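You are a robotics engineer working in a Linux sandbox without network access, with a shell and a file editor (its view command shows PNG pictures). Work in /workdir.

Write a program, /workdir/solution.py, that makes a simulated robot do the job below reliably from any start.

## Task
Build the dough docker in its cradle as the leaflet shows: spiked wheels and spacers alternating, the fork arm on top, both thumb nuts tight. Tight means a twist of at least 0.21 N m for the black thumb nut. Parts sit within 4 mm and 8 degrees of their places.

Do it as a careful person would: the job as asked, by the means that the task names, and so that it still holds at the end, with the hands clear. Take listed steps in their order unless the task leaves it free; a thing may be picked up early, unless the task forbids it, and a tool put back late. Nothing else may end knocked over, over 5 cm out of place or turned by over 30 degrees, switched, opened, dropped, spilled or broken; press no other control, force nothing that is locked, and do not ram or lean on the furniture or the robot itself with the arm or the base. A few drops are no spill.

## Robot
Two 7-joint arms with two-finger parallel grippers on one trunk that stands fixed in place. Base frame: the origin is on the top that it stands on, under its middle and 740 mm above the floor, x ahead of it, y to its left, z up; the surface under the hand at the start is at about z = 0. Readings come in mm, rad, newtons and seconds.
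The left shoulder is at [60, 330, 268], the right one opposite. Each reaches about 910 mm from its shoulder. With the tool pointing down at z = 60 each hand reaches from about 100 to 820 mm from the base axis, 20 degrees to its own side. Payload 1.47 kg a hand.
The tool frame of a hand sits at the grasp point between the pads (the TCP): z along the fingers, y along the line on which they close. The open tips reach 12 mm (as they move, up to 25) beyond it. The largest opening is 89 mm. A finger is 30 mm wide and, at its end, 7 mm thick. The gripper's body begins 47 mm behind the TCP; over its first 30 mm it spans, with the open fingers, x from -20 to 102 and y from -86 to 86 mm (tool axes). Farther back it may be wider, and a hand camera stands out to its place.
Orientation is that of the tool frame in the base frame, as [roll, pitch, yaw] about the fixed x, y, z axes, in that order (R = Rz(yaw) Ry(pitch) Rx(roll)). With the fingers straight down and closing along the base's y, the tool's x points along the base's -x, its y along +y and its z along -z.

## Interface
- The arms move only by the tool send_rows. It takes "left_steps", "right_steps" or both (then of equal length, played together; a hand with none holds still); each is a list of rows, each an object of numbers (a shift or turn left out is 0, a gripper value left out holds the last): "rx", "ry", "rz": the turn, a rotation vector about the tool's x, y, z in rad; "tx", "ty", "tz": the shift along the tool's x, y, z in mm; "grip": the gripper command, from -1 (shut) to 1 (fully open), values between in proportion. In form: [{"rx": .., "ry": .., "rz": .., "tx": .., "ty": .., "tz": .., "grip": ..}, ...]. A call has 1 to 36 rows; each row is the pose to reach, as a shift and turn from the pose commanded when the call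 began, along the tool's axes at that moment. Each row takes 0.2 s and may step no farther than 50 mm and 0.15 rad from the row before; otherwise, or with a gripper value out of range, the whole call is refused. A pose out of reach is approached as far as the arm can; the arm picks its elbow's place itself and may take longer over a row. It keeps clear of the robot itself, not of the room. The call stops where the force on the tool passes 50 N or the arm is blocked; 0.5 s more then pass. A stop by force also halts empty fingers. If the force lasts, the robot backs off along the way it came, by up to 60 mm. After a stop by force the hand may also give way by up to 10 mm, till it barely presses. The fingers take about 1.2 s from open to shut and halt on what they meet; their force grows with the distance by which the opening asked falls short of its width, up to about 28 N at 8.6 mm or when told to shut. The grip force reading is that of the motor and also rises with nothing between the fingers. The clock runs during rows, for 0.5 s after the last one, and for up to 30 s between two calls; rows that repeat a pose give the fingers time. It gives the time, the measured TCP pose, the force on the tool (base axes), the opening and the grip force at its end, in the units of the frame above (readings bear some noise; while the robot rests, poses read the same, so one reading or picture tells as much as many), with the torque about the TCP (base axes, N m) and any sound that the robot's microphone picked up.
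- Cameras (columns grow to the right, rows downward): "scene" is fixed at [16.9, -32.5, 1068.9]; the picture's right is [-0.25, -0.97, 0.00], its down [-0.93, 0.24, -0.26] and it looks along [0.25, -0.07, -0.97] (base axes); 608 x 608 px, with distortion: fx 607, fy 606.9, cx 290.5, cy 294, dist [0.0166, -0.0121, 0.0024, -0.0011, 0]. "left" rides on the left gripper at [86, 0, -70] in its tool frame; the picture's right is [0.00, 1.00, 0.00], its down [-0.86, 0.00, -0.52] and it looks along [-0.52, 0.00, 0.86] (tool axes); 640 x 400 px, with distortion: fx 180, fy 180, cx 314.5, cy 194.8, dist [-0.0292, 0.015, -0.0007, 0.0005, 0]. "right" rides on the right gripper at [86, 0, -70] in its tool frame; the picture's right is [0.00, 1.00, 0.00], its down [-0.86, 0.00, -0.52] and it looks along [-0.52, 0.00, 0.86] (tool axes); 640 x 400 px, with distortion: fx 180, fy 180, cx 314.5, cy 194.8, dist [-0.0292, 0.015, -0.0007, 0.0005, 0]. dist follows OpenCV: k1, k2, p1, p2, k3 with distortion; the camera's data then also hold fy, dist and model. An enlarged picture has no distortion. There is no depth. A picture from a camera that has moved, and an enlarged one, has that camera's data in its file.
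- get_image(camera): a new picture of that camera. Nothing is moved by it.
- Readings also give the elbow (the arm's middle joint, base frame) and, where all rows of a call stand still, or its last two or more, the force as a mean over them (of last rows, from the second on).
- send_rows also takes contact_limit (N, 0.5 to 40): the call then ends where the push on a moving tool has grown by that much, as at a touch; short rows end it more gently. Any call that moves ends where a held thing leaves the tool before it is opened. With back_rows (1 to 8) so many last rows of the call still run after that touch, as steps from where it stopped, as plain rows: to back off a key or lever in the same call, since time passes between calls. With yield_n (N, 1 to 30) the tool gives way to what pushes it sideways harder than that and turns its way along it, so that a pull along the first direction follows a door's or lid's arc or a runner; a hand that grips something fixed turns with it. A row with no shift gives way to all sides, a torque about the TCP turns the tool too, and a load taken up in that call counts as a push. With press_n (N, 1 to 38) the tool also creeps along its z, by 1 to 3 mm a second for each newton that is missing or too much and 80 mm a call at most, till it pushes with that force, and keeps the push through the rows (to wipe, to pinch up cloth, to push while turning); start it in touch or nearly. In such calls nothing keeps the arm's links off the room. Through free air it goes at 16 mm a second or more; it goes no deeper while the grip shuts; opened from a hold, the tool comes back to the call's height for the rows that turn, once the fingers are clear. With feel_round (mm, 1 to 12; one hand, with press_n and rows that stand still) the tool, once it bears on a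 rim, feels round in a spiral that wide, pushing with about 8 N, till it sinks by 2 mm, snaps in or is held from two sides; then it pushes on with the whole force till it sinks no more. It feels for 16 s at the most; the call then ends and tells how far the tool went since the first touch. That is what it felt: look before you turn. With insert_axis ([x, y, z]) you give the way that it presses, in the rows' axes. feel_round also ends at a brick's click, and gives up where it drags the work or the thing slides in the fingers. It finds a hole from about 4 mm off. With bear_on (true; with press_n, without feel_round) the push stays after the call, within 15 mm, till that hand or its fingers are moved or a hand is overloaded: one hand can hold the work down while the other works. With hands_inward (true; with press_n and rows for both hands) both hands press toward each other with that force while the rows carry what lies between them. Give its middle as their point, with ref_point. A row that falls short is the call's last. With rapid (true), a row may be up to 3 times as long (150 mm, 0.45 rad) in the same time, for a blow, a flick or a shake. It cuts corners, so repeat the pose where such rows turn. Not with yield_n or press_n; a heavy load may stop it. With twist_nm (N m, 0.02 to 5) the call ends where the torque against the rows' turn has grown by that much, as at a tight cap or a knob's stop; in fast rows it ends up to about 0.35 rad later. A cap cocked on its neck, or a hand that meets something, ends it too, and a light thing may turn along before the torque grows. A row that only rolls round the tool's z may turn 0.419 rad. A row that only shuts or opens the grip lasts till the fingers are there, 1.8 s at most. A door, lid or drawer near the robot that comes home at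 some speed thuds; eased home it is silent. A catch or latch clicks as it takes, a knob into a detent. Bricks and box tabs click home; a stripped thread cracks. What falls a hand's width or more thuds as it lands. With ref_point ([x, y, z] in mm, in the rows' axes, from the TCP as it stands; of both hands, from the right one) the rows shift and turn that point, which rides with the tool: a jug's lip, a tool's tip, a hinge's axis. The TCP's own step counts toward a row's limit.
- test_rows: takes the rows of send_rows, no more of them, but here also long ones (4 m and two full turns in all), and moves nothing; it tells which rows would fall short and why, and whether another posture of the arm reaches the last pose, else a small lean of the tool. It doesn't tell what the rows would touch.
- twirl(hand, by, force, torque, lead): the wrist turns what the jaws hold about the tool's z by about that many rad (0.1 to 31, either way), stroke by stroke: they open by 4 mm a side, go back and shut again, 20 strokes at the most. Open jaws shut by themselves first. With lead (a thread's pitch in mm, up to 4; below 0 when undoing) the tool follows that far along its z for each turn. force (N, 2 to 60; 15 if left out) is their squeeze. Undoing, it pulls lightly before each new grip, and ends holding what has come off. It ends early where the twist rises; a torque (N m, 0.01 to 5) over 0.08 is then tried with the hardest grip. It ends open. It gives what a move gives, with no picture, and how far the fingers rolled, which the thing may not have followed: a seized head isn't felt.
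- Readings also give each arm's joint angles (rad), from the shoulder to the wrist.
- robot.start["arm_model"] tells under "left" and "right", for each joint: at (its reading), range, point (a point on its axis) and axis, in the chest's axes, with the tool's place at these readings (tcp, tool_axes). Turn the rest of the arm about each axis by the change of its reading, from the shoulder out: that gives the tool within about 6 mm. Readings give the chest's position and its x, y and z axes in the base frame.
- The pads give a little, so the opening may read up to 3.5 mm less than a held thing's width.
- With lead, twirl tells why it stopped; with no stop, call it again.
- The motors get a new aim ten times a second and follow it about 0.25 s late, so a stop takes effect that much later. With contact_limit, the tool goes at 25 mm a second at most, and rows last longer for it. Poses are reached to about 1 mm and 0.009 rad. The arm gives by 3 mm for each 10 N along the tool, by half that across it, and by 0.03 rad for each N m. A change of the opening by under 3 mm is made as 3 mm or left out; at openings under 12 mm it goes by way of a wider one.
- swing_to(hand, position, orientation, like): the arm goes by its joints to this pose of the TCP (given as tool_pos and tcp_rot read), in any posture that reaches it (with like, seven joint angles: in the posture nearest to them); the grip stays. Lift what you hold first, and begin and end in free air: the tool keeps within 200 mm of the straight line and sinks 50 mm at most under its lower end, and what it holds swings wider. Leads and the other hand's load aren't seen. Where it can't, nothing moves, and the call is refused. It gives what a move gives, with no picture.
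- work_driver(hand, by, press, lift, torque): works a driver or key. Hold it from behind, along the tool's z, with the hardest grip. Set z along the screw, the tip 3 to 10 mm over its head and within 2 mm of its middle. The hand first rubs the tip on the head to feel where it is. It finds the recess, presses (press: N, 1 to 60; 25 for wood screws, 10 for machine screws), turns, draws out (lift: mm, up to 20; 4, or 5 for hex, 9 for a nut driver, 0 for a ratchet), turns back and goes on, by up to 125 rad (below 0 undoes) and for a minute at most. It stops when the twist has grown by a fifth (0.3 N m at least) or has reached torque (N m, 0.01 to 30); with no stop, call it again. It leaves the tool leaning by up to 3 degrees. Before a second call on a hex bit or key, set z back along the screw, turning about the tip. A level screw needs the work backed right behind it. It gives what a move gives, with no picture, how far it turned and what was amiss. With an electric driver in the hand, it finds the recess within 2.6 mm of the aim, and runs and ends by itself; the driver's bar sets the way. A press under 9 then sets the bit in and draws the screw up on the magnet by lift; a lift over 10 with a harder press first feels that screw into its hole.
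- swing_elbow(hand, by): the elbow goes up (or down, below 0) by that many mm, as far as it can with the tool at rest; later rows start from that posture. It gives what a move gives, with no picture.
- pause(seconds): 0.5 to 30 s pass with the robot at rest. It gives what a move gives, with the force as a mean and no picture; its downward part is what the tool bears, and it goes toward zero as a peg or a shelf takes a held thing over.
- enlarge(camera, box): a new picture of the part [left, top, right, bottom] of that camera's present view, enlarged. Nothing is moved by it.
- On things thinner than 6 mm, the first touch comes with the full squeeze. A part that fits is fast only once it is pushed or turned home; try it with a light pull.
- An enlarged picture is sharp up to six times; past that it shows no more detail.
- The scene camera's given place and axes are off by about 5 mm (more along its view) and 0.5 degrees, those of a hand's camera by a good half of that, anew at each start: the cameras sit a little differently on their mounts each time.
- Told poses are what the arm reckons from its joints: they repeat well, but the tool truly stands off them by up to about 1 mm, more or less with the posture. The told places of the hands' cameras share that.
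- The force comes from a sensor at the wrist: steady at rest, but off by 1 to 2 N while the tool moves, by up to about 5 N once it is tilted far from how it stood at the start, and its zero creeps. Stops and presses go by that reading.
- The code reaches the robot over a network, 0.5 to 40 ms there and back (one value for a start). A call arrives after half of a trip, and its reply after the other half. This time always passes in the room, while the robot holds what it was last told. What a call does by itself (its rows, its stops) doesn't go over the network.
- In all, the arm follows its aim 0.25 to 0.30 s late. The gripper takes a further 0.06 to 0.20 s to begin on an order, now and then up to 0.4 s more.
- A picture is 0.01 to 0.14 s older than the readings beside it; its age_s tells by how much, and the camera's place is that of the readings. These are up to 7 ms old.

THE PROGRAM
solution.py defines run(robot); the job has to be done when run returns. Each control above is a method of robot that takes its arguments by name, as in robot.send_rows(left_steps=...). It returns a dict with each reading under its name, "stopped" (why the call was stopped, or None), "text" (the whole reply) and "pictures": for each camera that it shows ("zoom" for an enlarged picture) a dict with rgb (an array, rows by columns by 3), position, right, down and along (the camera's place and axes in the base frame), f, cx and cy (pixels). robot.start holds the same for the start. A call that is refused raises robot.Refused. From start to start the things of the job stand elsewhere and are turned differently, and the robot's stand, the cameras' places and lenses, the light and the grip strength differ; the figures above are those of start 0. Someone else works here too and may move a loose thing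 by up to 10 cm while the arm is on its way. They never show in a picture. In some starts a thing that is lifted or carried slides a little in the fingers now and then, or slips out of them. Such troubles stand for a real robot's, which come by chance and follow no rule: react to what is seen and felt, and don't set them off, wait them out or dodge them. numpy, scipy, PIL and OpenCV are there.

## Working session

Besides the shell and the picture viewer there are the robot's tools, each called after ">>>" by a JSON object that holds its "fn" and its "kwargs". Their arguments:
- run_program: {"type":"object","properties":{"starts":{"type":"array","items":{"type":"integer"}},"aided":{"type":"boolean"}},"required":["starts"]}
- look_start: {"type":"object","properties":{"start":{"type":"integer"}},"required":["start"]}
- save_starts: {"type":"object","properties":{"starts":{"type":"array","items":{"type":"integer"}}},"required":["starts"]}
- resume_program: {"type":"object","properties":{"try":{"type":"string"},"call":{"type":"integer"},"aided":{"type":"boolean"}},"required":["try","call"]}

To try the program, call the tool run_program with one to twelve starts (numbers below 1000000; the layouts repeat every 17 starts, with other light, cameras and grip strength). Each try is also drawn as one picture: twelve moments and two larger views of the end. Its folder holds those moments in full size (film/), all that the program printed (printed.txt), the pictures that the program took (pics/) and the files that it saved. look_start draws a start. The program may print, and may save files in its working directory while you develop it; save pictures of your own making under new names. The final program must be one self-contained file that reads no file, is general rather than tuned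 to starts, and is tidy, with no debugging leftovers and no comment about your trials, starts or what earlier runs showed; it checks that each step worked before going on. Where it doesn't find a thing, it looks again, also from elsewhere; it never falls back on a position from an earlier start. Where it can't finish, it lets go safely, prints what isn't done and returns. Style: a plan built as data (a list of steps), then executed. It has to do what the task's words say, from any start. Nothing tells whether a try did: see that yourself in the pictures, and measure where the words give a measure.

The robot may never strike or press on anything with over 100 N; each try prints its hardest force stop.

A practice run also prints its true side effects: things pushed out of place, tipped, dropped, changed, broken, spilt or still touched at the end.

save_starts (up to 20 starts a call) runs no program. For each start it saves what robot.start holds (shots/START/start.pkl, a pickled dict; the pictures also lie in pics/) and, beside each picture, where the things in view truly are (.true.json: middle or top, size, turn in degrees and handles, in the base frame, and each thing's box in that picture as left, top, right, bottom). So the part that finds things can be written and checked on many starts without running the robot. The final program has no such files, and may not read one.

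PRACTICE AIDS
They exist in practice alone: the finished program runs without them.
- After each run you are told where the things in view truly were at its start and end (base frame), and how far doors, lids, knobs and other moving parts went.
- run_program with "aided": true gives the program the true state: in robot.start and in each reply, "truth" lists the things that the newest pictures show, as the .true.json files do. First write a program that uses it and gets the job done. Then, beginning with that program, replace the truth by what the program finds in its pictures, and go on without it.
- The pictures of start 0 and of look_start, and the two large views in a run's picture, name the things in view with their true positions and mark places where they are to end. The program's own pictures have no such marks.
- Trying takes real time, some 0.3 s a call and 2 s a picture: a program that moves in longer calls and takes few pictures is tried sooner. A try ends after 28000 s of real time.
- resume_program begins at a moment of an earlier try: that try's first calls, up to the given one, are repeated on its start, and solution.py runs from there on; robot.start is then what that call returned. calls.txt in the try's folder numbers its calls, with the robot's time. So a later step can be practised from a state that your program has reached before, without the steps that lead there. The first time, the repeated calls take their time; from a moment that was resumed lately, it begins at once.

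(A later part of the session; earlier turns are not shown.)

```bash
cd /workdir && cat src/f_arm.py src/g_pilot.py
```

```text
# ---------------------------------------------------------------- the arms

FULL_OPENING, EMPTY = 88.8, 2.5
FINGER_HALF_WIDTH = 15.0
ROOMY, TIGHT, SNUG, BARE = 5.0, 1.5, 0.4, 0.0       # room to spare round the fingers
KEEP_OUT = 72.0     # the radius of a link, with the distance that the robot keeps from it
ELBOW_BENDS = (0.55, 3.08)      # from nearly stretched to where the forearm nears the shoulder
SWIVELS = (0.25, -0.25, 0.5, -0.5, 0.8, -0.8)


def tip_reach(opening):
    """How far the finger tips stand beyond the TCP; they swing on links 55 mm long."""
    return math.sqrt(55.0 ** 2 - (opening / 2 - 8.9) ** 2) - 30.0


def hand_solids(opening, spare=0.0):
    """The gripper in the tool frame. `spare` widens the fingers, and the rest by three times as much."""
    tip, inner, wide = tip_reach(opening), opening / 2, 3 * spare
    solids = [box((-24 - wide, 24 + wide), (-52 - wide, 52 + wide), (-100, -47 + wide))]
    for side in (1, -1):
        for half_width, thickness, z in ((FINGER_HALF_WIDTH, 7, (-38, 0)), (10, 13, (-45, -15)),
                                         (16, 17, (-75, -38)), (10, 42 + spare, (-95, -48))):
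            solids.append(box((-half_width - spare, half_width + spare),
                              (side * inner, side * (inner + thickness + spare)), tip + np.array(z)))
    return solids


@functools.lru_cache(None)
def hand_cloud(opening, spare=TIGHT):
    """Points on the gripper, its camera and its flange, with some room to spare."""
    behind = [box((-45, 45), (-60, 60), (-200, -100)), box((-65, -25), (-26, 26), (-128, -70)),
              box((25, 80), (-15, 15), (-140, -85)), box((62, 103), (-28, 28), (-110, -61))]
    return np.vstack([solid.skin(6) for solid in hand_solids(opening, spare)]
                     + [Solid(solid.frame, solid.half + 2 * spare).skin(8) for solid in behind])


def wrap_wrist(joints):
    return np.r_[joints[:4], wrap(joints[4:])]


class Kinematics:
    """One arm's chain of joints, from the robot's own arm model."""

    def __init__(self, model, chest):
        self.rest = np.array(model["at"])
        self.limits = np.array(model["range"])
        self.limits[3] = ELBOW_BENDS
        self.points = np.array(model["point"]) + chest
        self.axes = unit(np.array(model["axis"]))
        self.tool = pose(np.array(model["tcp"]) + chest, turn_of(np.array(model["tool_axes"]).T))
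        self.shoulder = self.points[0]

    def forward(self, joints):
        """The tool's pose, and a point on each joint's axis with that axis."""
        chain, points, axes = np.eye(4), [], []
        for point, axis, angle in zip(self.points, self.axes, joints - self.rest):
            points.append(apply(chain, point))
            axes.append(chain[:3, :3] @ axis)
            link = pose(turn=axis * angle)
            link[:3, 3] = point - link[:3, :3] @ point
            chain = chain @ link
        return chain @ self.tool, np.array(points), np.array(axes)

    def steer(self, joints, target, free=1.0):
        """The posture for a tool pose that takes the least turning of the free joints, or None."""
        for _ in range(15):
            tool, points, axes = self.forward(joints)
            spin = cv2.Rodrigues(target[:3, :3] @ tool[:3, :3].T)[0].ravel()
            error = np.r_[(target[:3, 3] - tool[:3, 3]) / 300, spin]
            if np.abs(error).max() < 5e-4:
                return joints
            jacobian = np.vstack([np.cross(axes, tool[:3, 3] - points).T / 300, axes.T]) * free
            step = free * (jacobian.T @ np.linalg.solve(jacobian @ jacobian.T + 1e-5 * np.eye(6), error))
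            joints = joints + step * min(1.0, 0.5 / np.abs(step).max())
        return None

    def postures(self, target):
        """Postures for a tool pose: with the elbow up, then with it swung ever farther to either side."""
        reach = target[:3, 3] - 247 * target[:3, 2] - self.shoulder
        if np.linalg.norm(reach) > 730:
            return
        plain = np.array([math.atan2(reach[1], reach[0]) * np.sign(self.axes[0, 2]), 0, 0, 2.0, 0, 1.2, 0])
        tool, _, axes = self.forward(plain)
        plain[6] = yaw_of(inverse(tool) @ target) * np.sign(axes[6] @ tool[:3, 2])
        plain = self.steer(plain, target, free=np.arange(7) != 2)
        if plain is None:
            return
        yield wrap_wrist(plain)
        wrist = self.forward(plain)[1][5] - self.shoulder
        axis = unit(np.array([math.hypot(*wrist[:2]), 0, wrist[2]]))
        for swivel in SWIVELS:
            upper_arm = Rotation.from_rotvec(swivel * axis) * Rotation.from_rotvec((0, plain[1], 0))
            angles = upper_arm.as_euler("ZYZ")
            if abs(angles[2]) > math.pi / 2:
                angles = wrap(angles * (1, -1, 1) + (math.pi, 0, math.pi))
            joints = self.steer(np.r_[plain[0] + angles[0], angles[1:], plain[3:]], target, free=(0.2,) * 3 + (1,) * 4)
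            if joints is not None:
                yield wrap_wrist(joints)

    def leeway(self, joints):
        """How far a posture is from the joints' ends and from a straight wrist."""
        if joints is None:
            return -math.inf
        return min(*(joints - self.limits[:, 0]), *(self.limits[:, 1] - joints), abs(joints[5]) + 0.1)

    def trace(self, joints, start, end, slack):
        """The posture after a straight move, or None if the move would leave the arm no leeway."""
        slack = min(slack, self.leeway(joints) - 0.005)
        for target in between(start, end, 35):
            joints, before = self.steer(joints, target), joints
            if self.leeway(joints) < slack or np.abs(joints - before).max() > 0.45:
                return None
        return joints

    def spine(self, joints):
        """The shoulder, the elbow, the wrist and the flange."""
        tool, points, _ = self.forward(joints)
        return np.array([points[1], points[3], points[5], apply(tool, (0, 0, -200))])


class Arm:
    """One arm with its gripper and its camera."""

    def __init__(self, robot, readings, name):
        self.robot, self.readings, self.name = robot, readings, name
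        self.kinematics = Kinematics(robot.start["arm_model"][name], np.array(robot.start["chest position"]))
        self.lens = robot.start["pictures"][name]
        self.mount = inverse(self.tool) @ camera_frame(self.lens)
        self.mend = np.eye(4)       # the camera's true pose in its told frame
        self.aim = self.tool        # the pose last commanded
        self.load = None            # the thing held, posed in the tool frame
        self.way_out = UP           # the direction in which the hand came down
        self.parking = self.folded(0.7)

    def folded(self, bearing):
        """A drawn-in posture, turned outward by an angle."""
        outward = np.sign(self.kinematics.shoulder[1] * self.kinematics.axes[0, 2])
        return np.array([bearing * outward, -0.85, 0.0, 2.25, 0.0, 1.74, 0.0])

    def read(self, what):
        return np.array(self.readings[f"{self.name}_{what}"], float)

    @property
    def tool(self):
        return pose(self.read("tool_pos"), Rotation.from_euler("xyz", self.read("tcp_rot")).as_rotvec())

    @property
    def joints(self):
        return self.read("joint angles")

    @property
    def roll(self):
        """How far the last joint is turned from its middle, about the tool's z."""
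        tool, _, axes = self.kinematics.forward(self.joints)
        return self.joints[6] * np.sign(axes[6] @ tool[:3, 2])

    @property
    def opening(self):
        return float(np.clip(self.read("grip_width"), 0, FULL_OPENING))

    @property
    def cloud(self):
        """Points on the hand and on what it holds, in the tool frame."""
        return np.vstack([hand_cloud(round(self.opening)), *([self.load.hull] if self.load else [])])

    @property
    def parked(self):
        return np.abs(self.joints - self.parking).max() < 0.3

    def housing(self, joints):
        """The room that the robot keeps free round the shoulder's motor, which stands out to the inner side."""
        _, points, axes = self.kinematics.forward(joints)
        side = axes[1] * np.sign(axes[0, 2])
        upper_arm = axes[2] * np.sign(axes[2] @ (points[3] - points[1]))
        return [rod(points[1] - KEEP_OUT * side, points[1] + 146 * side, KEEP_OUT),
                rod(points[1] + 75 * side, points[1] + 75 * side + 150 * upper_arm, KEEP_OUT)]

    def solids(self, joints):
        """The room that the robot keeps free round the arm in a posture."""
        spine, tool = self.kinematics.spine(joints), self.kinematics.forward(joints)[0]
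        return [*(rod(start, end, KEEP_OUT) for start, end in zip(spine, spine[1:])), *self.housing(joints),
                box((-85, 128), (-108, 108), (-200, 45)).at(tool)]

    def call(self, control, aim=None, **arguments):
        """Works a control that moves the arm, takes in the readings, and tells why it stopped, if it did."""
        try:
            reply = getattr(self.robot, control)(**arguments)
        except self.robot.Refused as refusal:
            raise NoWay(f"the {self.name} arm refused: {refusal}") from refusal
        self.readings.update(reply)
        self.aim = self.tool
        load = self.load
        if load and (self.opening < EMPTY or "left the tool" in (reply["stopped"] or "")):
            self.open_to(load.width + 12)       # the fingers may have shut on something else
            raise Trouble(f"the {load.shape.name} slipped out of the fingers")
        if load and self.opening < load.width - 8:
            self.load = Thing(load.shape, load.frame, self.opening)
            raise Trouble(f"the {load.shape.name} slipped in the fingers")
        if aim is not None and not reply["stopped"]:
            if (np.linalg.norm(twist_between(aim, self.aim), axis=1) > (5, 0.04)).any():
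                raise Trouble(f"the {self.name} hand fell short of its aim")
            self.aim = aim
        return reply["stopped"]

    def send(self, rows, aim, **options):
        return self.call("send_rows", aim, **{f"{self.name}_steps": rows}, **options)

    def can_reach(self, target):
        return self.kinematics.trace(self.joints, self.aim, target, 0.04) is not None

    def line(self, target, pace=25.0, **options):
        """Moves straight to a pose, by about `pace` mm a row; tells why it stopped early, if it did."""
        if not self.can_reach(target):
            raise NoWay(f"the {self.name} arm cannot follow a straight line there")
        count = min(len(between(self.aim, target, pace)), 36)
        twist = twist_between(self.aim, target).ravel()
        rows = [dict(zip(("tx", "ty", "tz", "rx", "ry", "rz"), (twist * (row + 1) / count).tolist()))
                for row in range(count)]
        if level_distance(np.abs(target[:3, 3]), np.abs(self.kinematics.shoulder)) < 270:
            verdict = self.robot.test_rows(**{f"{self.name}_steps": rows})["text"]
            if "short" in verdict:
                raise NoWay(verdict)
        start, way = self.aim, target[:3, 3] - self.aim[:3, 3]
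        stopped = self.send(rows, target, **options)
        if stopped:
            share = (self.tool[:3, 3] - start[:3, 3]) @ way / max(way @ way, 1e-6)
            self.aim = start @ pose(*twist.reshape(2, 3) * share)
        return stopped

    def glide(self, target):
        """Moves straight through what should be free air, ready to stop at a touch."""
        if self.line(target, 10.0, contact_limit=7.0):
            raise Trouble(f"the {self.name} hand met something on its way")

    def swing(self, joints, target=None):
        target = self.kinematics.forward(joints)[0] if target is None else target
        orientation = Rotation.from_matrix(target[:3, :3]).as_euler("xyz")
        stopped = self.call("swing_to", target, hand=self.name, position=target[:3, 3].tolist(),
                            orientation=orientation.tolist(), like=joints.tolist())
        if stopped:
            raise Trouble(f"the {self.name} arm was stopped: {stopped}")

    def open_to(self, opening):
        self.load = None
        if abs(opening - self.opening) > 2:
            self.send([{"grip": float(np.clip(2 * opening / FULL_OPENING - 1, -1, 1))}], self.aim)

    def wide_view(self, tool):
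        """What the camera would take in with the tool at that pose."""
        view = View(self.lens, screens=[solid.at(tool) for solid in hand_solids(self.opening)])
        view.frame = tool @ self.mount @ self.mend
        return view

    def look(self, points):
        """An enlarged picture that holds the given points."""
        wide = self.wide_view(self.tool)
        pixels = wide.project(points)
        low = np.clip(np.floor(pixels.min(0)), 0, wide.size - 16)
        high = np.clip(np.ceil(pixels.max(0)), low + 16, wide.size)
        reply = self.robot.enlarge(camera=self.name, box=[int(edge) for edge in (*low, *high)])
        return View(reply["pictures"]["zoom"], self.mend, wide.screens)


# ---------------------------------------------------------------- what stands where

class Bench:
    """The things found so far, and what stands fixed around them."""

    def __init__(self, start, arms):
        self.arms = arms
        self.board = None
        self.things = []
        self.built = []         # what is joined to the frame, posed in the frame's axes
        self.holders = []
        scene_camera = box((-35, 35), (-35, 35), (-60, 5)).at(camera_frame(start["pictures"]["scene"]))
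        self.rig = [cylinder(60, (0, 1100)), scene_camera]
        for arm in arms:
            x, y, height = arm.kinematics.shoulder
            self.rig += [cylinder(84.5, (0, 105), pose((x, y, 0))), cylinder(KEEP_OUT, (0, height), pose((x, y, 0)))]

    def all_of(self, shape):
        return [thing for thing in self.things if thing.shape is shape]

    def the(self, shape):
        if not self.all_of(shape):
            raise Trouble(f"the {shape.name} is not to be seen")
        return self.all_of(shape)[0]

    def missing(self, shape):
        held = [arm.load for arm in self.arms if arm.load]
        return shape.count - sum(thing.shape is shape for thing in self.things + self.built + held)

    def add(self, thing):
        self.things.append(thing)
        shape = thing.shape
        if thing.lies_flat and abs(shape.foot(thing.frame) - shape.floors[0]) < 3:
            self.holders += [solid.at(thing.frame) for solid in shape.holder]

    def solids(self, *spared):
        """The room taken by the robot's stand and by all things but the spared ones."""
        frames = [thing.frame for thing in (*self.things, *spared) if thing.shape is FRAME][:1]
        joined = [Thing(part.shape, frame @ part.frame) for frame in frames for part in self.built]
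        return self.rig + [solid for thing in self.things + joined if thing not in spared for solid in thing.solids]

    def screens(self, *spared):
        """What may stand between a camera and a thing."""
        return [LEAFLET.at(self.board)] + self.solids(*spared)

    def obstacles(self, *spared):
        return [solid.at(self.board) for solid in BOARD.solids + BOARD.holder] + self.holders + self.solids(*spared)


# ---------------------------------------------------------------- getting about

CRUISE = 228.0      # the hand travels above this, clear of the finished docker
JAW_PLAY = {ROOMY: 20.0, TIGHT: 12.0, SNUG: 5.0, BARE: 0.0}     # how much wider than a part the jaws open
ELBOW_ROOM = 65.0


@dataclass
class Route:
    """A way down to a goal: straight from the top, then plumb for the last `rise` mm."""
    joints: np.ndarray
    top: np.ndarray
    goal: np.ndarray
    way_out: np.ndarray
    rise: float
    load: Thing
    opening: float


class Pilot:
    """Moves the arms about without touching anything; one works while the other is parked."""

    def __init__(self, bench):
        self.bench, self.arms = bench, bench.arms

    def other(self, arm):
        return next(other for other in self.arms if other is not arm)

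    def obstacles(self, arm, *spared):
        other = self.other(arm)
        return self.bench.obstacles(*spared) + other.solids(other.parking)

    @staticmethod
    def elbow_room(arm, joints, obstacles):
        """How far the middle lines of the forearm and the wrist keep from the obstacles."""
        elbow, wrist, flange = arm.kinematics.spine(joints)[1:]
        points = np.vstack([np.linspace(elbow, wrist, 9), np.linspace(wrist, flange, 3)])
        return min(solid.distance(points).min() for solid in obstacles)

    def is_roomy(self, arm, joints, obstacles):
        hand = apply(arm.kinematics.forward(joints)[0], arm.cloud[::5])
        return self.elbow_room(arm, joints, obstacles) > ELBOW_ROOM and is_clear(hand, arm.housing(joints))

    def choose_parking(self):
        """Turns each arm's parking posture as far outward as the room allows."""
        obstacles = self.bench.obstacles()
        for arm, bearing in itertools.product(self.arms, np.arange(0.0, 0.75, 0.1)):
            joints = arm.folded(bearing)
            hand = apply(arm.kinematics.forward(joints)[0], hand_cloud(FULL_OPENING))
            if bearing == 0 or is_clear(hand, obstacles, 25) and self.elbow_room(arm, joints, obstacles) > 90:
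                arm.parking = joints

    def postures(self, arm, tool, obstacles):
        for joints in arm.kinematics.postures(tool):
            if arm.kinematics.leeway(joints) > 0.12 and self.is_roomy(arm, joints, obstacles):
                yield joints

    def descent(self, arm, stops, obstacles):
        """The posture at the first stop that leaves the most leeway on the way through the others, or None."""
        kinematics, best, best_leeway = arm.kinematics, None, 0.0
        for start in self.postures(arm, stops[0], obstacles):
            joints, leeway = start, kinematics.leeway(start)
            for here, there in zip(stops, stops[1:]):
                joints = None if joints is None else kinematics.trace(joints, here, there, 0.08)
                leeway = min(leeway, kinematics.leeway(joints))
            if leeway > best_leeway + 0.04 and self.is_roomy(arm, joints, obstacles):
                best, best_leeway = start, leeway
            if best_leeway > 0.35:
                break
        return best

    def route(self, arm, goal, load, spare, rise=25.0, spared=()):
        """A route on which the hand, open or shut on a load, gets to a pose and away again, or None."""
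        obstacles = [solid for solid in self.obstacles(arm, *spared)
                     if solid.frame[2, 3] > CRUISE or solid.distance(goal[:3, 3]) < 300 or solid.half.max() > 150]
        opening = load.width + JAW_PLAY[spare]
        hand = np.vstack([hand_cloud(width, spare) for width in (load.width, opening)])
        near = shifted(goal, rise * UP)
        if not all(is_clear(apply(tool, hand), obstacles) for tool in between(near, goal, 12)[::-1]):
            return None
        climb, cloud = max(CRUISE - apply(near, hand)[:, 2].min(), 30), np.vstack([hand, load.hull])
        for way_out in (UP, -goal[:3, 2])[:1 if goal[2, 2] < -0.99 else 2]:
            top = shifted(near, way_out * climb / way_out[2])
            joints = self.descent(arm, (top, near, goal), obstacles)
            if joints is not None and all(is_clear(apply(tool, cloud), obstacles) for tool in between(near, top, 20)):
                return Route(joints, top, goal, way_out, rise, load, opening)
        return None

    def swing_clear(self, arm, start, end):
        other = self.other(arm)
        obstacles = self.bench.obstacles() + other.solids(other.joints)
        hand, cloud = hand_cloud(round(arm.opening))[::5], arm.cloud[::3]
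        least = min(ELBOW_ROOM, self.elbow_room(arm, start, obstacles)) - 3
        for joints in np.linspace(start, end, 3 + int(np.abs(end - start).max() / 0.12))[1:-1]:
            tool = arm.kinematics.forward(joints)[0]
            if not (apply(tool, hand)[:, 2].min() > CRUISE - 30 and is_clear(apply(tool, cloud), obstacles, 4)
                    and self.elbow_room(arm, joints, obstacles) > least):
                return False
        return True

    def swing(self, arm, joints, target=None):
        """Swings an arm to a posture, directly or by way of higher ones."""
        def raised(posture):
            return posture - (0, 0.3, 0, 0, 0, -0.3, 0)

        ends = arm.joints, joints
        drawn_in = [np.r_[posture[0], arm.parking[1:6], posture[6]] for posture in ends]
        for stops in ([], [raised(np.mean(ends, axis=0))], [*map(raised, ends)], drawn_in, [arm.parking]):
            way = [arm.joints, *stops, joints]
            if all(self.swing_clear(arm, start, end) for start, end in zip(way, way[1:])):
                with contextlib.suppress(NoWay):
                    for stop in stops:
                        arm.swing(stop)
                    arm.swing(joints, target)
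                    return
        raise NoWay(f"the {arm.name} arm has no clear way there")

    def climb(self, arm, ways, most, move):
        """Moves the hand toward cruising height by the first of the ways that the arm can follow."""
        height = CRUISE - apply(arm.aim, hand_cloud(round(arm.opening)))[:, 2].min()
        if height < 8:
            return
        for way in ways:
            with contextlib.suppress(NoWay):
                if move(shifted(arm.aim, way * min(height, most) / way[2])):
                    raise Trouble(f"the {arm.name} hand is held back")
                return
        raise NoWay(f"the {arm.name} hand has no way up")

    def rise(self, arm):
        """Takes the hand up to cruising height: plumb at first, then the way it came down."""
        inward = unit((arm.kinematics.shoulder - arm.aim[:3, 3]) * (1, 1, 0))
        ways = [UP, *(UP + 0.4 * inward @ upright(0, k * math.pi / 2)[:3, :3] for k in (0, 2, 1, 3))]
        self.climb(arm, ways, 25.0, arm.glide)
        self.climb(arm, [arm.way_out, *ways], math.inf, arm.line)
        arm.way_out = UP

    def park(self, arm):
        if not arm.parked:
            self.rise(arm)
            self.swing(arm, arm.parking)

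    def travel(self, arm, joints, target, way_out=UP):
        self.park(self.other(arm))
        self.rise(arm)
        self.swing(arm, joints, target)
        arm.way_out = way_out

    def go_and_see(self, points, screens, arms, eyes=(), heading=None, height=255.0):
        """Takes a camera to where it sees the points well, from another side than the given eyes do.
        Returns its arm, or None if there is no such place."""
        middle = points.mean(0)
        points = points[::max(len(points) // 60, 1)]
        screens = [solid for solid in screens if solid.distance(middle) < 350]
        options = []
        for arm, bearing, (ahead, aside) in itertools.product(
                arms, np.arange(12) * math.pi / 6 + (heading or 0.0),
                ((110, 0), (40, 0), (170, 0), (90, 110), (90, -110), (230, 0))):
            tool = tool_pose(apply(upright(middle * (1, 1, 0), bearing), (86 - ahead, aside, height)), bearing)
            distance = level_distance(tool[:3, 3], arm.kinematics.shoulder)
            if not 165 < distance < 690 or tool[0, 3] < 100:
                continue
            view = arm.wide_view(tool).behind(screens)
            likeness = max((unit(eye - middle) @ unit(view.eye - middle) for eye in eyes), default=0.0)
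            turn = abs(wrap(bearing - (heading_of(arm.tool) if heading is None else heading)))
            options.append((10 * (1 - view.shows(points).mean()) + 20 * max(likeness - 0.84, 0)
                            + np.linalg.norm(view.eye - middle) / 60 + distance / 400 + arm.parked
                            + 3 * bool(arm.load) + turn * (0.15 if heading is None else 2), arm, tool))
        for _, arm, tool in sorted(options, key=lambda option: option[0]):
            obstacles = self.obstacles(arm)
            if is_clear(apply(tool, arm.cloud), obstacles, 15):
                for joints in self.postures(arm, tool, obstacles):
                    with contextlib.suppress(NoWay):
                        self.travel(arm, joints, tool)
                        return arm
        return None
```

```bash
cd /workdir && cat src/h_scout.py src/j_plan.py
```

```text
# ---------------------------------------------------------------- finding things

KINDS = (CRADLE, FRAME, WHEEL, SPACER, FORK, NUT)
TILE = grid(np.linspace(-150, 150, 5), np.linspace(-160, 160, 5), [0])


class Scout:
    """Finds the things with the hands' cameras and keeps the bench's knowledge of them fresh."""

    def __init__(self, robot, bench, pilot):
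        self.robot, self.bench, self.pilot = robot, bench, pilot
        self.surveyed = False

    def look(self, arm, thing, points=None, margin=16.0):
        """A view of a thing from where the hand is, framing all of it or just some points."""
        points = thing.hull if points is None else points
        around = points[::5, None] + margin * compass(np.arange(4) * math.pi / 2)
        return arm.look(around.reshape(-1, 3)).behind(self.bench.screens(thing))

    def views_of(self, thing):
        """Goes to see a thing from two sides, as far as that can be done."""
        views, arms = [], self.bench.arms
        for _ in range(2):
            arm = self.pilot.go_and_see(thing.hull, self.bench.screens(thing), arms, [view.eye for view in views])
            if arm:
                views.append(self.look(arm, thing))
                arms = [arm]
        return views

    def tiles(self, middles):
        """Goes to see the area round each point; returns the arm, its view and the area for each."""
        tiles = []
        for middle in middles:
            area = apply(upright((*middle[:2], BOARD_TOP), yaw_of(self.bench.board)), TILE)
            arm = self.pilot.go_and_see(area, self.bench.screens(), self.bench.arms, height=290.0)
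            if arm:
                tiles.append((arm, arm.look(area), area))
        return tiles

    def sweep(self, rows=(-110, 90), columns=(-375, -125, 125, 375)):
        """Tiles over the whole board and the top around it."""
        middles = [(x, y, 0) for index, y in enumerate(columns) for x in rows[::(-1) ** index]]
        return self.tiles(apply(self.bench.board, middles))

    def hints(self, shape, sightings, flat_only):
        """Poses at which a shape seems to lie among the spots seen, the likeliest first."""
        found = []
        for spot, view in sightings:
            if all(level_distance(thing.position, spot[:3, 3]) > shape.size for thing in self.bench.all_of(shape)):
                score, frame = recognise(shape, spot, [view], flat_only=flat_only)
                if score > (SURE if flat_only else HINT):
                    found.append(((score - HINT) * view.shows(apply(frame, shape.hull)).mean() ** 2, frame))
        say('hints', shape.name, flat_only, [(round(s, 2), f[:3, 3].round().tolist()) for s, f in sorted(found, key=lambda e: -e[0])][:14])
        return [frame for _, frame in sorted(found, key=lambda entry: -entry[0])]

    def sightings(self, shape, tiles):
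        """The spots in the tiles at which a shape may lie, even on top of a small part, each with its view."""
        small = [thing for thing in self.bench.things if thing.shape not in (shape, FRAME, CRADLE)]
        return [(spot, view.behind(self.bench.screens(Thing(shape, spot)))) for _, view, area in tiles
                for spot in spots(shape, view.behind(self.bench.screens(*small)), area)]

    def examine(self, shape, guess):
        """Looks at a likely place from two sides; returns the support and the pose that the shape has there."""
        views = self.views_of(Thing(shape, guess))
        if not views:
            return 0.0, guess
        score, frame = recognise(shape, guess, views, radius=12)
        score *= min(np.mean([view.shows(apply(frame, shape.hull)) for view in views]) / 0.65, 1)
        say('EXAMINE', shape.name, round(score, 2), frame[:3, 3], 'yaw %.1f tilt %.1f' % (math.degrees(yaw_of(frame)), math.degrees(tilt_of(frame))))
        return score, frame

    def note(self, shape, score, frame):
        if score > SURE and shape.has_room(frame, self.bench.solids()) and self.bench.missing(shape) > 0:
            self.bench.add(Thing(shape, frame))

    def find(self, shape, tiles):
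        """Examines the places where the tiles seem to show a shape, until none of its kind is missing.
        A doubtful find counts only if no better one turns up."""
        tried, doubtful, sightings = [], [], self.sightings(shape, tiles)
        weights = ((1,), (5 * (shape.size > 100),))
        for flat_only in (True, False):
            for guess in self.hints(shape, sightings, flat_only):
                is_new = all(np.linalg.norm(twist_between(other, guess) * weights) > 12 for other in tried)
                if is_new and shape.has_room(guess, self.bench.solids()):
                    tried.append(guess)
                    score, frame = self.examine(shape, guess)
                    if score > CLEAR or score > SURE and tilt_of(frame) < 0.05 and abs(shape.gap(frame)) < 4:
                        self.note(shape, score, frame)
                    else:
                        doubtful.append((score, frame))
                if self.bench.missing(shape) <= 0:
                    return
        for score, frame in sorted(doubtful, key=lambda entry: -entry[0]):
            self.note(shape, score, frame)

    def search(self, *rounds):
        """Looks for whatever is missing: in the given rounds of tiles, then all over from two sets of viewpoints."""
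        for take_tiles in (*rounds, lambda: self.sweep((-210, -10, 170), (-480, -240, 0, 240, 480)), self.sweep):
            wanted = [shape for shape in KINDS if self.bench.missing(shape) > 0]
            if wanted:
                tiles = take_tiles()
                for shape in wanted:
                    self.find(shape, tiles)

    def search_near(self, place):
        self.search(lambda: self.tiles([place]), self.sweep)

    def calibrate(self, arm, guess):
        """Works out how the hand's camera truly sits, from six views of the cradle; returns the cradle's pose."""
        cradle, views, fits = Thing(CRADLE, guess), [], []
        for index in range(6):
            if self.pilot.go_and_see(cradle.hull, self.bench.rig, [arm], [view.eye for view in views[-1:]],
                                     heading=index * math.pi / 3, height=(255.0, 330.0)[index % 2]):
                views.append(self.look(arm, cradle))
        for turn in (0, math.pi):
            copies = [copy.copy(view) for view in views]
            level = upright((*guess[:2, 3], BOARD_TOP - CRADLE.foot(np.eye(4))), yaw_of(guess) + turn)
            frame, mend = fit(CRADLE, level, copies, LYING * (1, 1, 0, 1, 1, 1), 8.0, CAMERA_PLAY)
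            fits.append((support(CRADLE, frame, copies), frame, mend))
        score, frame, mend = max(fits, key=lambda entry: entry[0])
        say('CALIBRATE', arm.name, [round(f[0], 2) for f in fits], frame[:3, 3], 'tilt %.2f' % math.degrees(tilt_of(frame)), mend[:3, 3], np.degrees(turn_of(mend)))
        if score < SURE + 0.1:
            raise Trouble(f"the {arm.name} camera's views of the cradle do not agree")
        arm.mend = arm.mend @ mend
        return frame

    def level(self):
        """Corrects the cameras' heights, so that the things that lie flat rest on their floors."""
        gaps = [thing.shape.gap(upright(thing.position)) for thing in self.bench.things if tilt_of(thing.frame) < 0.05]
        gap = float(np.median(gaps + [0.0]))
        say('LEVEL', gap, np.array(gaps))
        for item in self.bench.things + self.bench.holders:
            item.frame = shifted(item.frame, -gap * UP)
        for arm in self.bench.arms:
            arm.mend = inverse(arm.mount) @ pose((0, 0, gap)) @ arm.mount @ arm.mend

    def find_board(self):
        """The board's pose. While too little of it shows, the hands turn their cameras another way."""
        views = []
        for turn, enough in ((0.0, 0.58), (1.2, 0.5), (1.2, 0.3)):
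            for arm in self.bench.arms if turn else ():
                with contextlib.suppress(NoWay):
                    arm.glide(arm.aim @ upright(0, -math.copysign(turn, arm.roll)))
            views += [View(self.robot.get_image(camera=camera)["pictures"][camera])
                      for camera in ("scene", "left", "right")]
            share, board = board_pose(views)
            say('BROWN', share, board[:3, 3])
            if share > enough:
                return board
        raise Trouble("the board is not to be seen")

    def survey(self):
        """Finds the board, tunes both cameras and finds all the things."""
        bench = self.bench
        bench.things, bench.holders = [], []
        for arm in bench.arms:
            arm.mend = np.eye(4)
        bench.board = self.find_board()
        self.pilot.choose_parking()
        tiles = self.sweep()
        guesses = self.hints(CRADLE, self.sightings(CRADLE, tiles), flat_only=False)
        if not guesses:
            raise Trouble("the cradle is not to be seen")
        for arm in sorted(bench.arms, key=lambda arm: arm.parked):
            guesses[0] = self.calibrate(arm, guesses[0])
        bench.add(Thing(CRADLE, guesses[0]))
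        for arm, view, _ in tiles:
            view.frame = view.frame @ arm.mend
        bench.board = fit(BOARD, bench.board, [view.behind(bench.rig) for _, view, _ in tiles], BOARD_PLAY, 25)[0]
        say('BOARD', bench.board[:3, 3], math.degrees(yaw_of(bench.board)))
        self.search(lambda: tiles)
        self.level()
        self.surveyed = True

    def follow(self, thing, views):
        """Refines a thing's pose from the views, and forgets the thing if it is not in the last that shows it well."""
        frame = best_match(thing.shape, [thing.frame], level_shifts(6), views, SETTLED)[1]
        witness = max(views[::-1], key=lambda view: min(view.outline(thing.shape, frame)[2].mean(), 0.25))
        say('follow', thing.shape.name, round(support(thing.shape, frame, [witness]), 2), frame[:3, 3], 'by', frame[:3, 3] - thing.position, np.degrees(twist_between(thing.frame, frame)[1]))
        if support(thing.shape, frame, [witness]) < (FAIR if witness is views[0] else HINT):
            self.bench.things.remove(thing)
            raise Trouble(f"the {thing.shape.name} is no longer where it was")
        thing.frame = frame


# ---------------------------------------------------------------- the job

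def make_plan():
    """The leaflet's steps in their order."""
    plan = [Step("frame in the cradle", FRAME, CRADLE, SEAT, POCKET_DEPTH)]
    height = COLLAR_TOP
    for index in range(WHEEL.count + SPACER.count):
        shape = (WHEEL, SPACER)[index % 2]
        half = -shape.foot(np.eye(4))
        plan.append(Step(f"{shape.name} {index // 2 + 1} on the axle", shape, FRAME,
                         AXLE @ pose((0, 0, height + half)), STUD_TOP))
        height += 2 * half
    plan.append(Step("fork arm on the studs", FORK, FRAME, (AXLE + POST) / 2 @ pose((0, 0, SHOULDER + 3)), STUD_TOP))
    for name, column in (("axle", AXLE), ("post", POST)):
        plan.append(Step(f"thumb nut tight on the {name}", NUT, FRAME, column @ pose((0, 0, SHOULDER + 14.4)),
                         STUD_TOP, thread=6.0))
    return plan


def run(robot):
    readings = dict(robot.start)
    bench = Bench(robot.start, [Arm(robot, readings, name) for name in ("right", "left")])
    pilot = Pilot(bench)
    fitter = Fitter(bench, pilot, Scout(robot, bench, pilot))
    plan = make_plan()
    while plan and fitter.accomplish(plan[0]):
        plan.pop(0)
    fitter.withdraw()
    print("Not done: " + "; ".join(step.words for step in plan) + "." if plan else "The dough docker is built.")
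```

```bash
cd /workdir && sed -n 1,240p src/i_fitter.py
```

```text
# ---------------------------------------------------------------- handling the parts

ATTEMPTS = 12
TIGHTENING = 0.3        # N m, comfortably over the 0.21 asked for
THREAD_PITCH = 1.0
DRAG = 45.0             # how far a hemmed-in part is dragged
STROKE = 2.5            # how far the wrist turns a nut in one go
LEANS = np.radians(np.arange(-180, 180, 15))
STEEPEST = -0.55        # the tool's z points at least this much downward in a grasp
LAYING_LEANS = (-0.7, 0.85)
PAD_SHIFTS = grid(sorted(np.arange(-12, 12.1, 1.5), key=abs), [0], np.arange(8, -0.6, -0.5))
# Where a part is tried on its guide, along the tool's x and y. The camera looks along x, the less certain way.
TAPS = ((-0.2, 0), (0.6, 0), (-1.0, 0), (-0.2, 0), (-0.2, 0.8), (-0.2, -0.8), (1.4, 0), (-1.8, 0),
        (0.6, 0.9), (-1.0, -0.9), (0.6, -0.9), (-1.0, 0.9), (2.2, 0), (-2.6, 0), (0, 1.7), (0, -1.7))


@dataclass(eq=False)
class Step:
    """One part to be fitted."""
    words: str
    shape: Shape
    host: Shape
    seat: np.ndarray        # the part's final pose in the host's axes
    guide_top: float        # the height, on the host, of the pocket's rim or of the stud's tip
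    thread: float = 0.0     # how far above its seat it comes to rest before it is screwed down

    @property
    def entry(self):
        """The height above the seat at which the part hangs just clear of its guide."""
        return self.guide_top + 12 - self.shape.foot(self.seat)

    def release(self, load):
        """The height above the seat at which the stud would come too near the gripper's body,
        or the finger tips would meet what lies under the part."""
        tool = self.seat @ inverse(load.frame)
        tips = apply(tool, tip_reach(load.width) * UP)
        return max(self.guide_top - 40 - tool[2, 3], self.shape.foot(self.seat) - tips[2], 0.0)

    def at(self, host, seat, height):
        return host.frame @ pose((0, 0, height)) @ seat


def righted(thing):
    """The same pose of a part with its better side up: square on its floor if it lies flat, and else,
    if the part is round, with its y axis level."""
    shape, frame = thing.shape, thing.frame
    if shape.reversible and frame[2, 2] < 0:
        frame = frame @ pose(turn=(math.pi, 0, 0))
    flat = upright(thing.position, yaw_of(frame))
    if tilt_of(frame) < min(0.04, 2 / shape.size) and abs(shape.gap(flat)) < 3:
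        return shifted(flat, -shape.gap(flat) * UP)
    return frame if shape.period else frame @ upright(0, math.atan2(frame[2, 1], frame[2, 0]))


class Fitter:
    """Picks the parts up and fits them."""

    def __init__(self, bench, pilot, scout):
        self.bench, self.pilot, self.scout = bench, pilot, scout
        self.failed = []        # tool poses at which a pick came to nothing
        self.taken_from = None  # where the part in the hand lay
        self.offered = None     # the arm that has held this step's part over its guide, and the seat
        self.unscrewed = 0.0    # how far this step's nut still has to go down

    # ---- planning

    def awkwardness(self, arm, tool):
        """Low where the last joint stands near its middle."""
        inward = arm.kinematics.shoulder - tool[:3, 3]
        return abs(wrap(heading_of(tool) - math.atan2(inward[1], inward[0])))

    def way_in(self, arm, step, load):
        """For a load in the hand: the seat, the route to it and a posture from which to sight it, or None."""
        host, grasp = self.bench.the(step.host), inverse(load.frame)
        release, spared = step.release(load), self.bench.all_of(step.shape)

        def cost(seat):
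            beside_post = abs(abs(heading_of(seat @ grasp)) - 2.3)
            return beside_post + 0.3 * self.awkwardness(arm, host.frame @ seat @ grasp)

        for seat in sorted((step.seat @ upright(0, turn) for turn in step.shape.turns), key=cost):
            goal = step.at(host, seat, release) @ grasp
            route = self.pilot.route(arm, goal, load, TIGHT, step.entry - release, spared)
            for aside in (0.55, -0.55) if route else ():
                lookout = shifted(route.top, 85 * compass(heading_of(route.top) + aside))
                joints = arm.kinematics.trace(route.joints, route.top, lookout, 0.08)
                if joints is not None and is_clear(apply(lookout, arm.cloud), self.pilot.obstacles(arm, *spared), 8):
                    return seat, route, lookout, joints
        return None

    def way_to(self, arm, thing, grasps, spare):
        """The route to the first of the grasps, each a tool pose on the thing and a width, that can be taken."""
        for grasp, width in grasps:
            goal = thing.frame @ grasp
            if goal[2, 2] < STEEPEST and all(np.linalg.norm(twist_between(other, goal) * ((1,), (30,))) > 6
                                             for other in self.failed):
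                route = self.pilot.route(arm, goal, Thing(thing.shape, inverse(grasp), width), spare, spared=[thing])
                if route:
                    return route
        return None

    def square_grasps(self, arm, thing, grip):
        """The ways to take a part in a grip from which it can be fitted, the handiest first."""
        grasps = [(grip.tool(turn), grip.width) for turn in thing.shape.turns]
        return sorted(grasps, key=lambda grasp: self.awkwardness(arm, thing.frame @ grasp[0]))

    def tips_fit(self, thing, width, spare, tool, shifts):
        """For which shifts of the tool the fingers' ends, open or shut to a width, keep clear of all but a thing."""
        tips = np.vstack([hand_cloud(width + play, spare) for play in (0, JAW_PLAY[spare])])
        points = apply(tool, tips[tips[:, 2] > tip_reach(width) - 14] + shifts[:, None])
        near = [solid for solid in self.bench.obstacles(thing) if solid.distance(thing.position) < 70]
        return np.all([solid.distance(points).min(1) > 0.35 for solid in near], axis=0)

    def leaning_grasps(self, arm, thing, spare):
        """Grasps across a part's usual width, first those from which it can best be laid down flat."""
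        grip, options = thing.shape.grips[0], []
        contacts = grid((-grip.spread, grip.spread), [0], np.linspace(-4, 4, 9))
        for turn, lean in itertools.product(thing.shape.turns, LEANS):
            grasp = replace(grip, bite=0.0, lean=lean).tool(turn)
            tool = thing.frame @ grasp
            if tool[2, 2] < STEEPEST and abs(tool[2, 1]) < 0.5:
                along, _, behind = (PAD_SHIFTS[:, None] + apply(pose(turn=(0, -lean, 0)), contacts)).T
                depths = np.clip(np.minimum(behind, FINGER_HALF_WIDTH - np.abs(along)), 0, 8).reshape(2, 9, -1)
                depths = depths.mean(1).min(0) * self.tips_fit(thing, grip.width, spare, tool, PAD_SHIFTS)
                left_over = abs(lean - np.clip(lean, *LAYING_LEANS))
                if depths.max() > 1:
                    cost = (10 * left_over + abs(lean) + 3 * abs(tool[2, 1]) + 3 / depths.max()
                            + 0.2 * self.awkwardness(arm, tool))
                    options.append((cost, grasp @ pose(PAD_SHIFTS[depths.argmax()]), grip.width))
        return [option[1:] for option in sorted(options, key=lambda option: option[0])]

    def free_bearings(self, arm, thing):
        """The directions in which a part can be dragged, first those that lead to the most room."""
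        bench, hull = self.bench, thing.hull + 2 * UP
        obstacles, crowd = self.pilot.obstacles(arm, thing), bench.holders + bench.solids(thing)
        bearings = [bearing for bearing in yaw_of(bench.board) + np.arange(24) * math.pi / 12
                    if is_clear(np.vstack(np.linspace(hull, hull + DRAG * compass(bearing), 8)[1:]), obstacles, -1.5)]
        return sorted(bearings, key=lambda bearing: -min(solid.distance(thing.position + DRAG * compass(bearing))
                                                         for solid in crowd))

    def dragging_poses(self, arm, thing, bearing):
        """Tool poses with a corner of the shut fingers in the hole of a flat part, or else just behind the part."""
        shape, options = thing.shape, []
        offsets = (grid((0, 2, 4), (0, 2, -2), [-shape.foot(np.eye(4))]) if thing.lies_flat
                   else grid(-shape.size - np.arange(12), (0, 2, -2, 4, -4), (1, 3, 5)))
        places, costs = apply(upright(thing.position, bearing), offsets), np.abs(offsets) @ (0.5, 1, 1)
        outward = math.atan2(*(thing.position - arm.kinematics.shoulder)[1::-1])
        corners = grid((-FINGER_HALF_WIDTH, FINGER_HALF_WIDTH), (-7, 7), [tip_reach(0)])
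        for toward, lean, turn, side in itertools.product(outward + np.array([0, -0.3, 0.3]), (0.5, 0.7),
                                                          (0.7, 2.4, 1.1, 2.0, 1.85), (1, -1)):
            tool = pose(turn=lean * compass(toward + math.pi / 2)) @ tool_pose(0, toward + side * turn)
            shifts = (places - min(apply(tool, corners), key=lambda corner: corner[2])) @ tool[:3, :3]
            points = apply(inverse(tool), thing.hull) - shifts[:, None]
            gaps = np.min([solid.distance(points).min(1) for solid in hand_solids(0)], axis=0)
            fitting = self.tips_fit(thing, 0, BARE, tool, shifts) & (thing.lies_flat | (gaps > 0.8))
            if fitting.any():
                options.append((costs[fitting].min(), tool @ pose(shifts[fitting][costs[fitting].argmin()])))
        return [tool for _, tool in sorted(options, key=lambda option: option[0])]

    def way_to_drag(self, arm, thing):
        """A route to where the shut fingers can drag a part, and the shift by which to drag it; or None."""
        obstacles = self.pilot.obstacles(arm, thing)
        for bearing in self.free_bearings(arm, thing)[:4]:
            for tool in self.dragging_poses(arm, thing, bearing):
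                end, load = shifted(tool, DRAG * compass(bearing)), Thing(thing.shape, inverse(tool) @ thing.frame, 0.1)
                if is_clear(apply(end, hand_cloud(0, BARE)), obstacles):
                    route = self.pilot.route(arm, tool, load, BARE, spared=[thing])
                    if route and arm.kinematics.trace(route.joints, route.top, end, 0.04) is not None:
                        return route, DRAG * compass(bearing)
        return None

    def way_down(self, arm, load, taker):
        """A route on which to lay a load on a free spot of the board within the taker's easy reach, or None."""
        bench, shape = self.bench, load.shape
        if shape is FRAME:      # it stays upright only on its own stand
            return self.pilot.route(arm, self.taken_from @ inverse(load.frame), load, TIGHT)
        spots = apply(bench.board, grid(np.arange(-120, 121, 20), np.arange(-400, 401, 20), [0]))
        crowd = bench.holders + bench.solids()
        room = np.min([solid.distance(spots + height * UP) for solid in crowd for height in (5, 60, 120)], axis=0)
        for hand in (arm, taker):
            distance = np.linalg.norm((spots - hand.kinematics.shoulder)[:, :2], axis=1)
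            room[(distance < 270) | (distance > 610)] = 0
        costs = np.linalg.norm(spots - arm.tool[:3, 3], axis=1) / 5 - np.minimum(room - shape.size, 55)
        axis = load.frame[:3, 2]
        lean = np.clip(math.atan2(axis[0], -axis[2]), *LAYING_LEANS)
        cloud = np.vstack([hand_cloud(round(load.width)), load.hull])
        for index in [index for index in np.argsort(costs) if room[index] > shape.size + 15][:40]:
            tools = [tool_pose(spots[index], heading, lean) for heading in np.arange(12) * math.pi / 6]
            for tool in sorted(tools, key=lambda tool: self.awkwardness(arm, tool)):
                tool = shifted(tool, spots[index] - (tool @ load.frame)[:3, 3])
                tool = shifted(tool, (BOARD_TOP + 1 - apply(tool, cloud)[:, 2].min()) * UP)
                route = self.pilot.route(arm, tool, load, TIGHT)
                if route:
                    return route
        return None

    # ---- moving

    def settle(self, arm, goal, short=3.0):
        """Goes gently down to a goal; a touch a little short of it is good enough."""
        if arm.line(goal, 2.5, contact_limit=5.0) and np.linalg.norm(goal[:3, 3] - arm.tool[:3, 3]) > short:
            raise Trouble(f"the {arm.name} hand met something on its way down")

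    def pick(self, arm, thing, route):
        shape, grasp, width = thing.shape, inverse(route.load.frame), route.load.width
        say('PICK', arm.name, shape.name, thing.position, 'heading %.0f tilt %.0f' % (math.degrees(heading_of(route.goal)), 180 - math.degrees(tilt_of(route.goal))), inverse(grasp)[:3, 3], width)
        self.failed.append(route.goal)
        self.pilot.travel(arm, route.joints, route.top, route.way_out)
        arm.open_to(route.opening)
        views = [self.scout.look(arm, thing)]
        self.scout.follow(thing, views)
        arm.glide(shifted(thing.frame @ grasp, route.rise * UP + 20 * route.way_out))
        views.append(self.scout.look(arm, thing))
        self.scout.follow(thing, views)
        goal = thing.frame @ grasp
        arm.glide(shifted(goal, route.rise * UP))
        self.bench.things.remove(thing)
        self.settle(arm, goal)
        arm.send([{"grip": -1.0}], None)
        shut = arm.opening
        if abs(shut - width) > 3:
            arm.open_to(route.opening)
            raise Trouble(f"the fingers shut to {shut:.0f} mm, which is not the {shape.name}")
        arm.load = Thing(shape, inverse(arm.tool) @ thing.frame, width)
        self.taken_from = thing.frame
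        self.pilot.rise(arm)
        self.failed.pop()

    def drag(self, arm, thing, route, shift):
        """Drags a part that is too hemmed in to be grasped, and looks where it came to lie."""
        say('DRAG', arm.name, thing.position, shift, route.goal[:3, 3], route.goal[:3, 2], math.degrees(heading_of(route.goal)))
        self.pilot.travel(arm, route.joints, route.top, route.way_out)
        arm.open_to(0.0)
        arm.glide(shifted(route.goal, route.rise * UP))
        self.bench.things.remove(thing)
        arm.line(shifted(route.goal, 4 * UP), 2.5, contact_limit=2.0)
        arm.line(shifted(route.goal, -6 * thing.lies_flat * UP), 1.0, contact_limit=2.0)
        arm.line(shifted(arm.aim, shift), 2.0, contact_limit=6.0)
        self.scout.search_near(thing.position + shift / 2)
```

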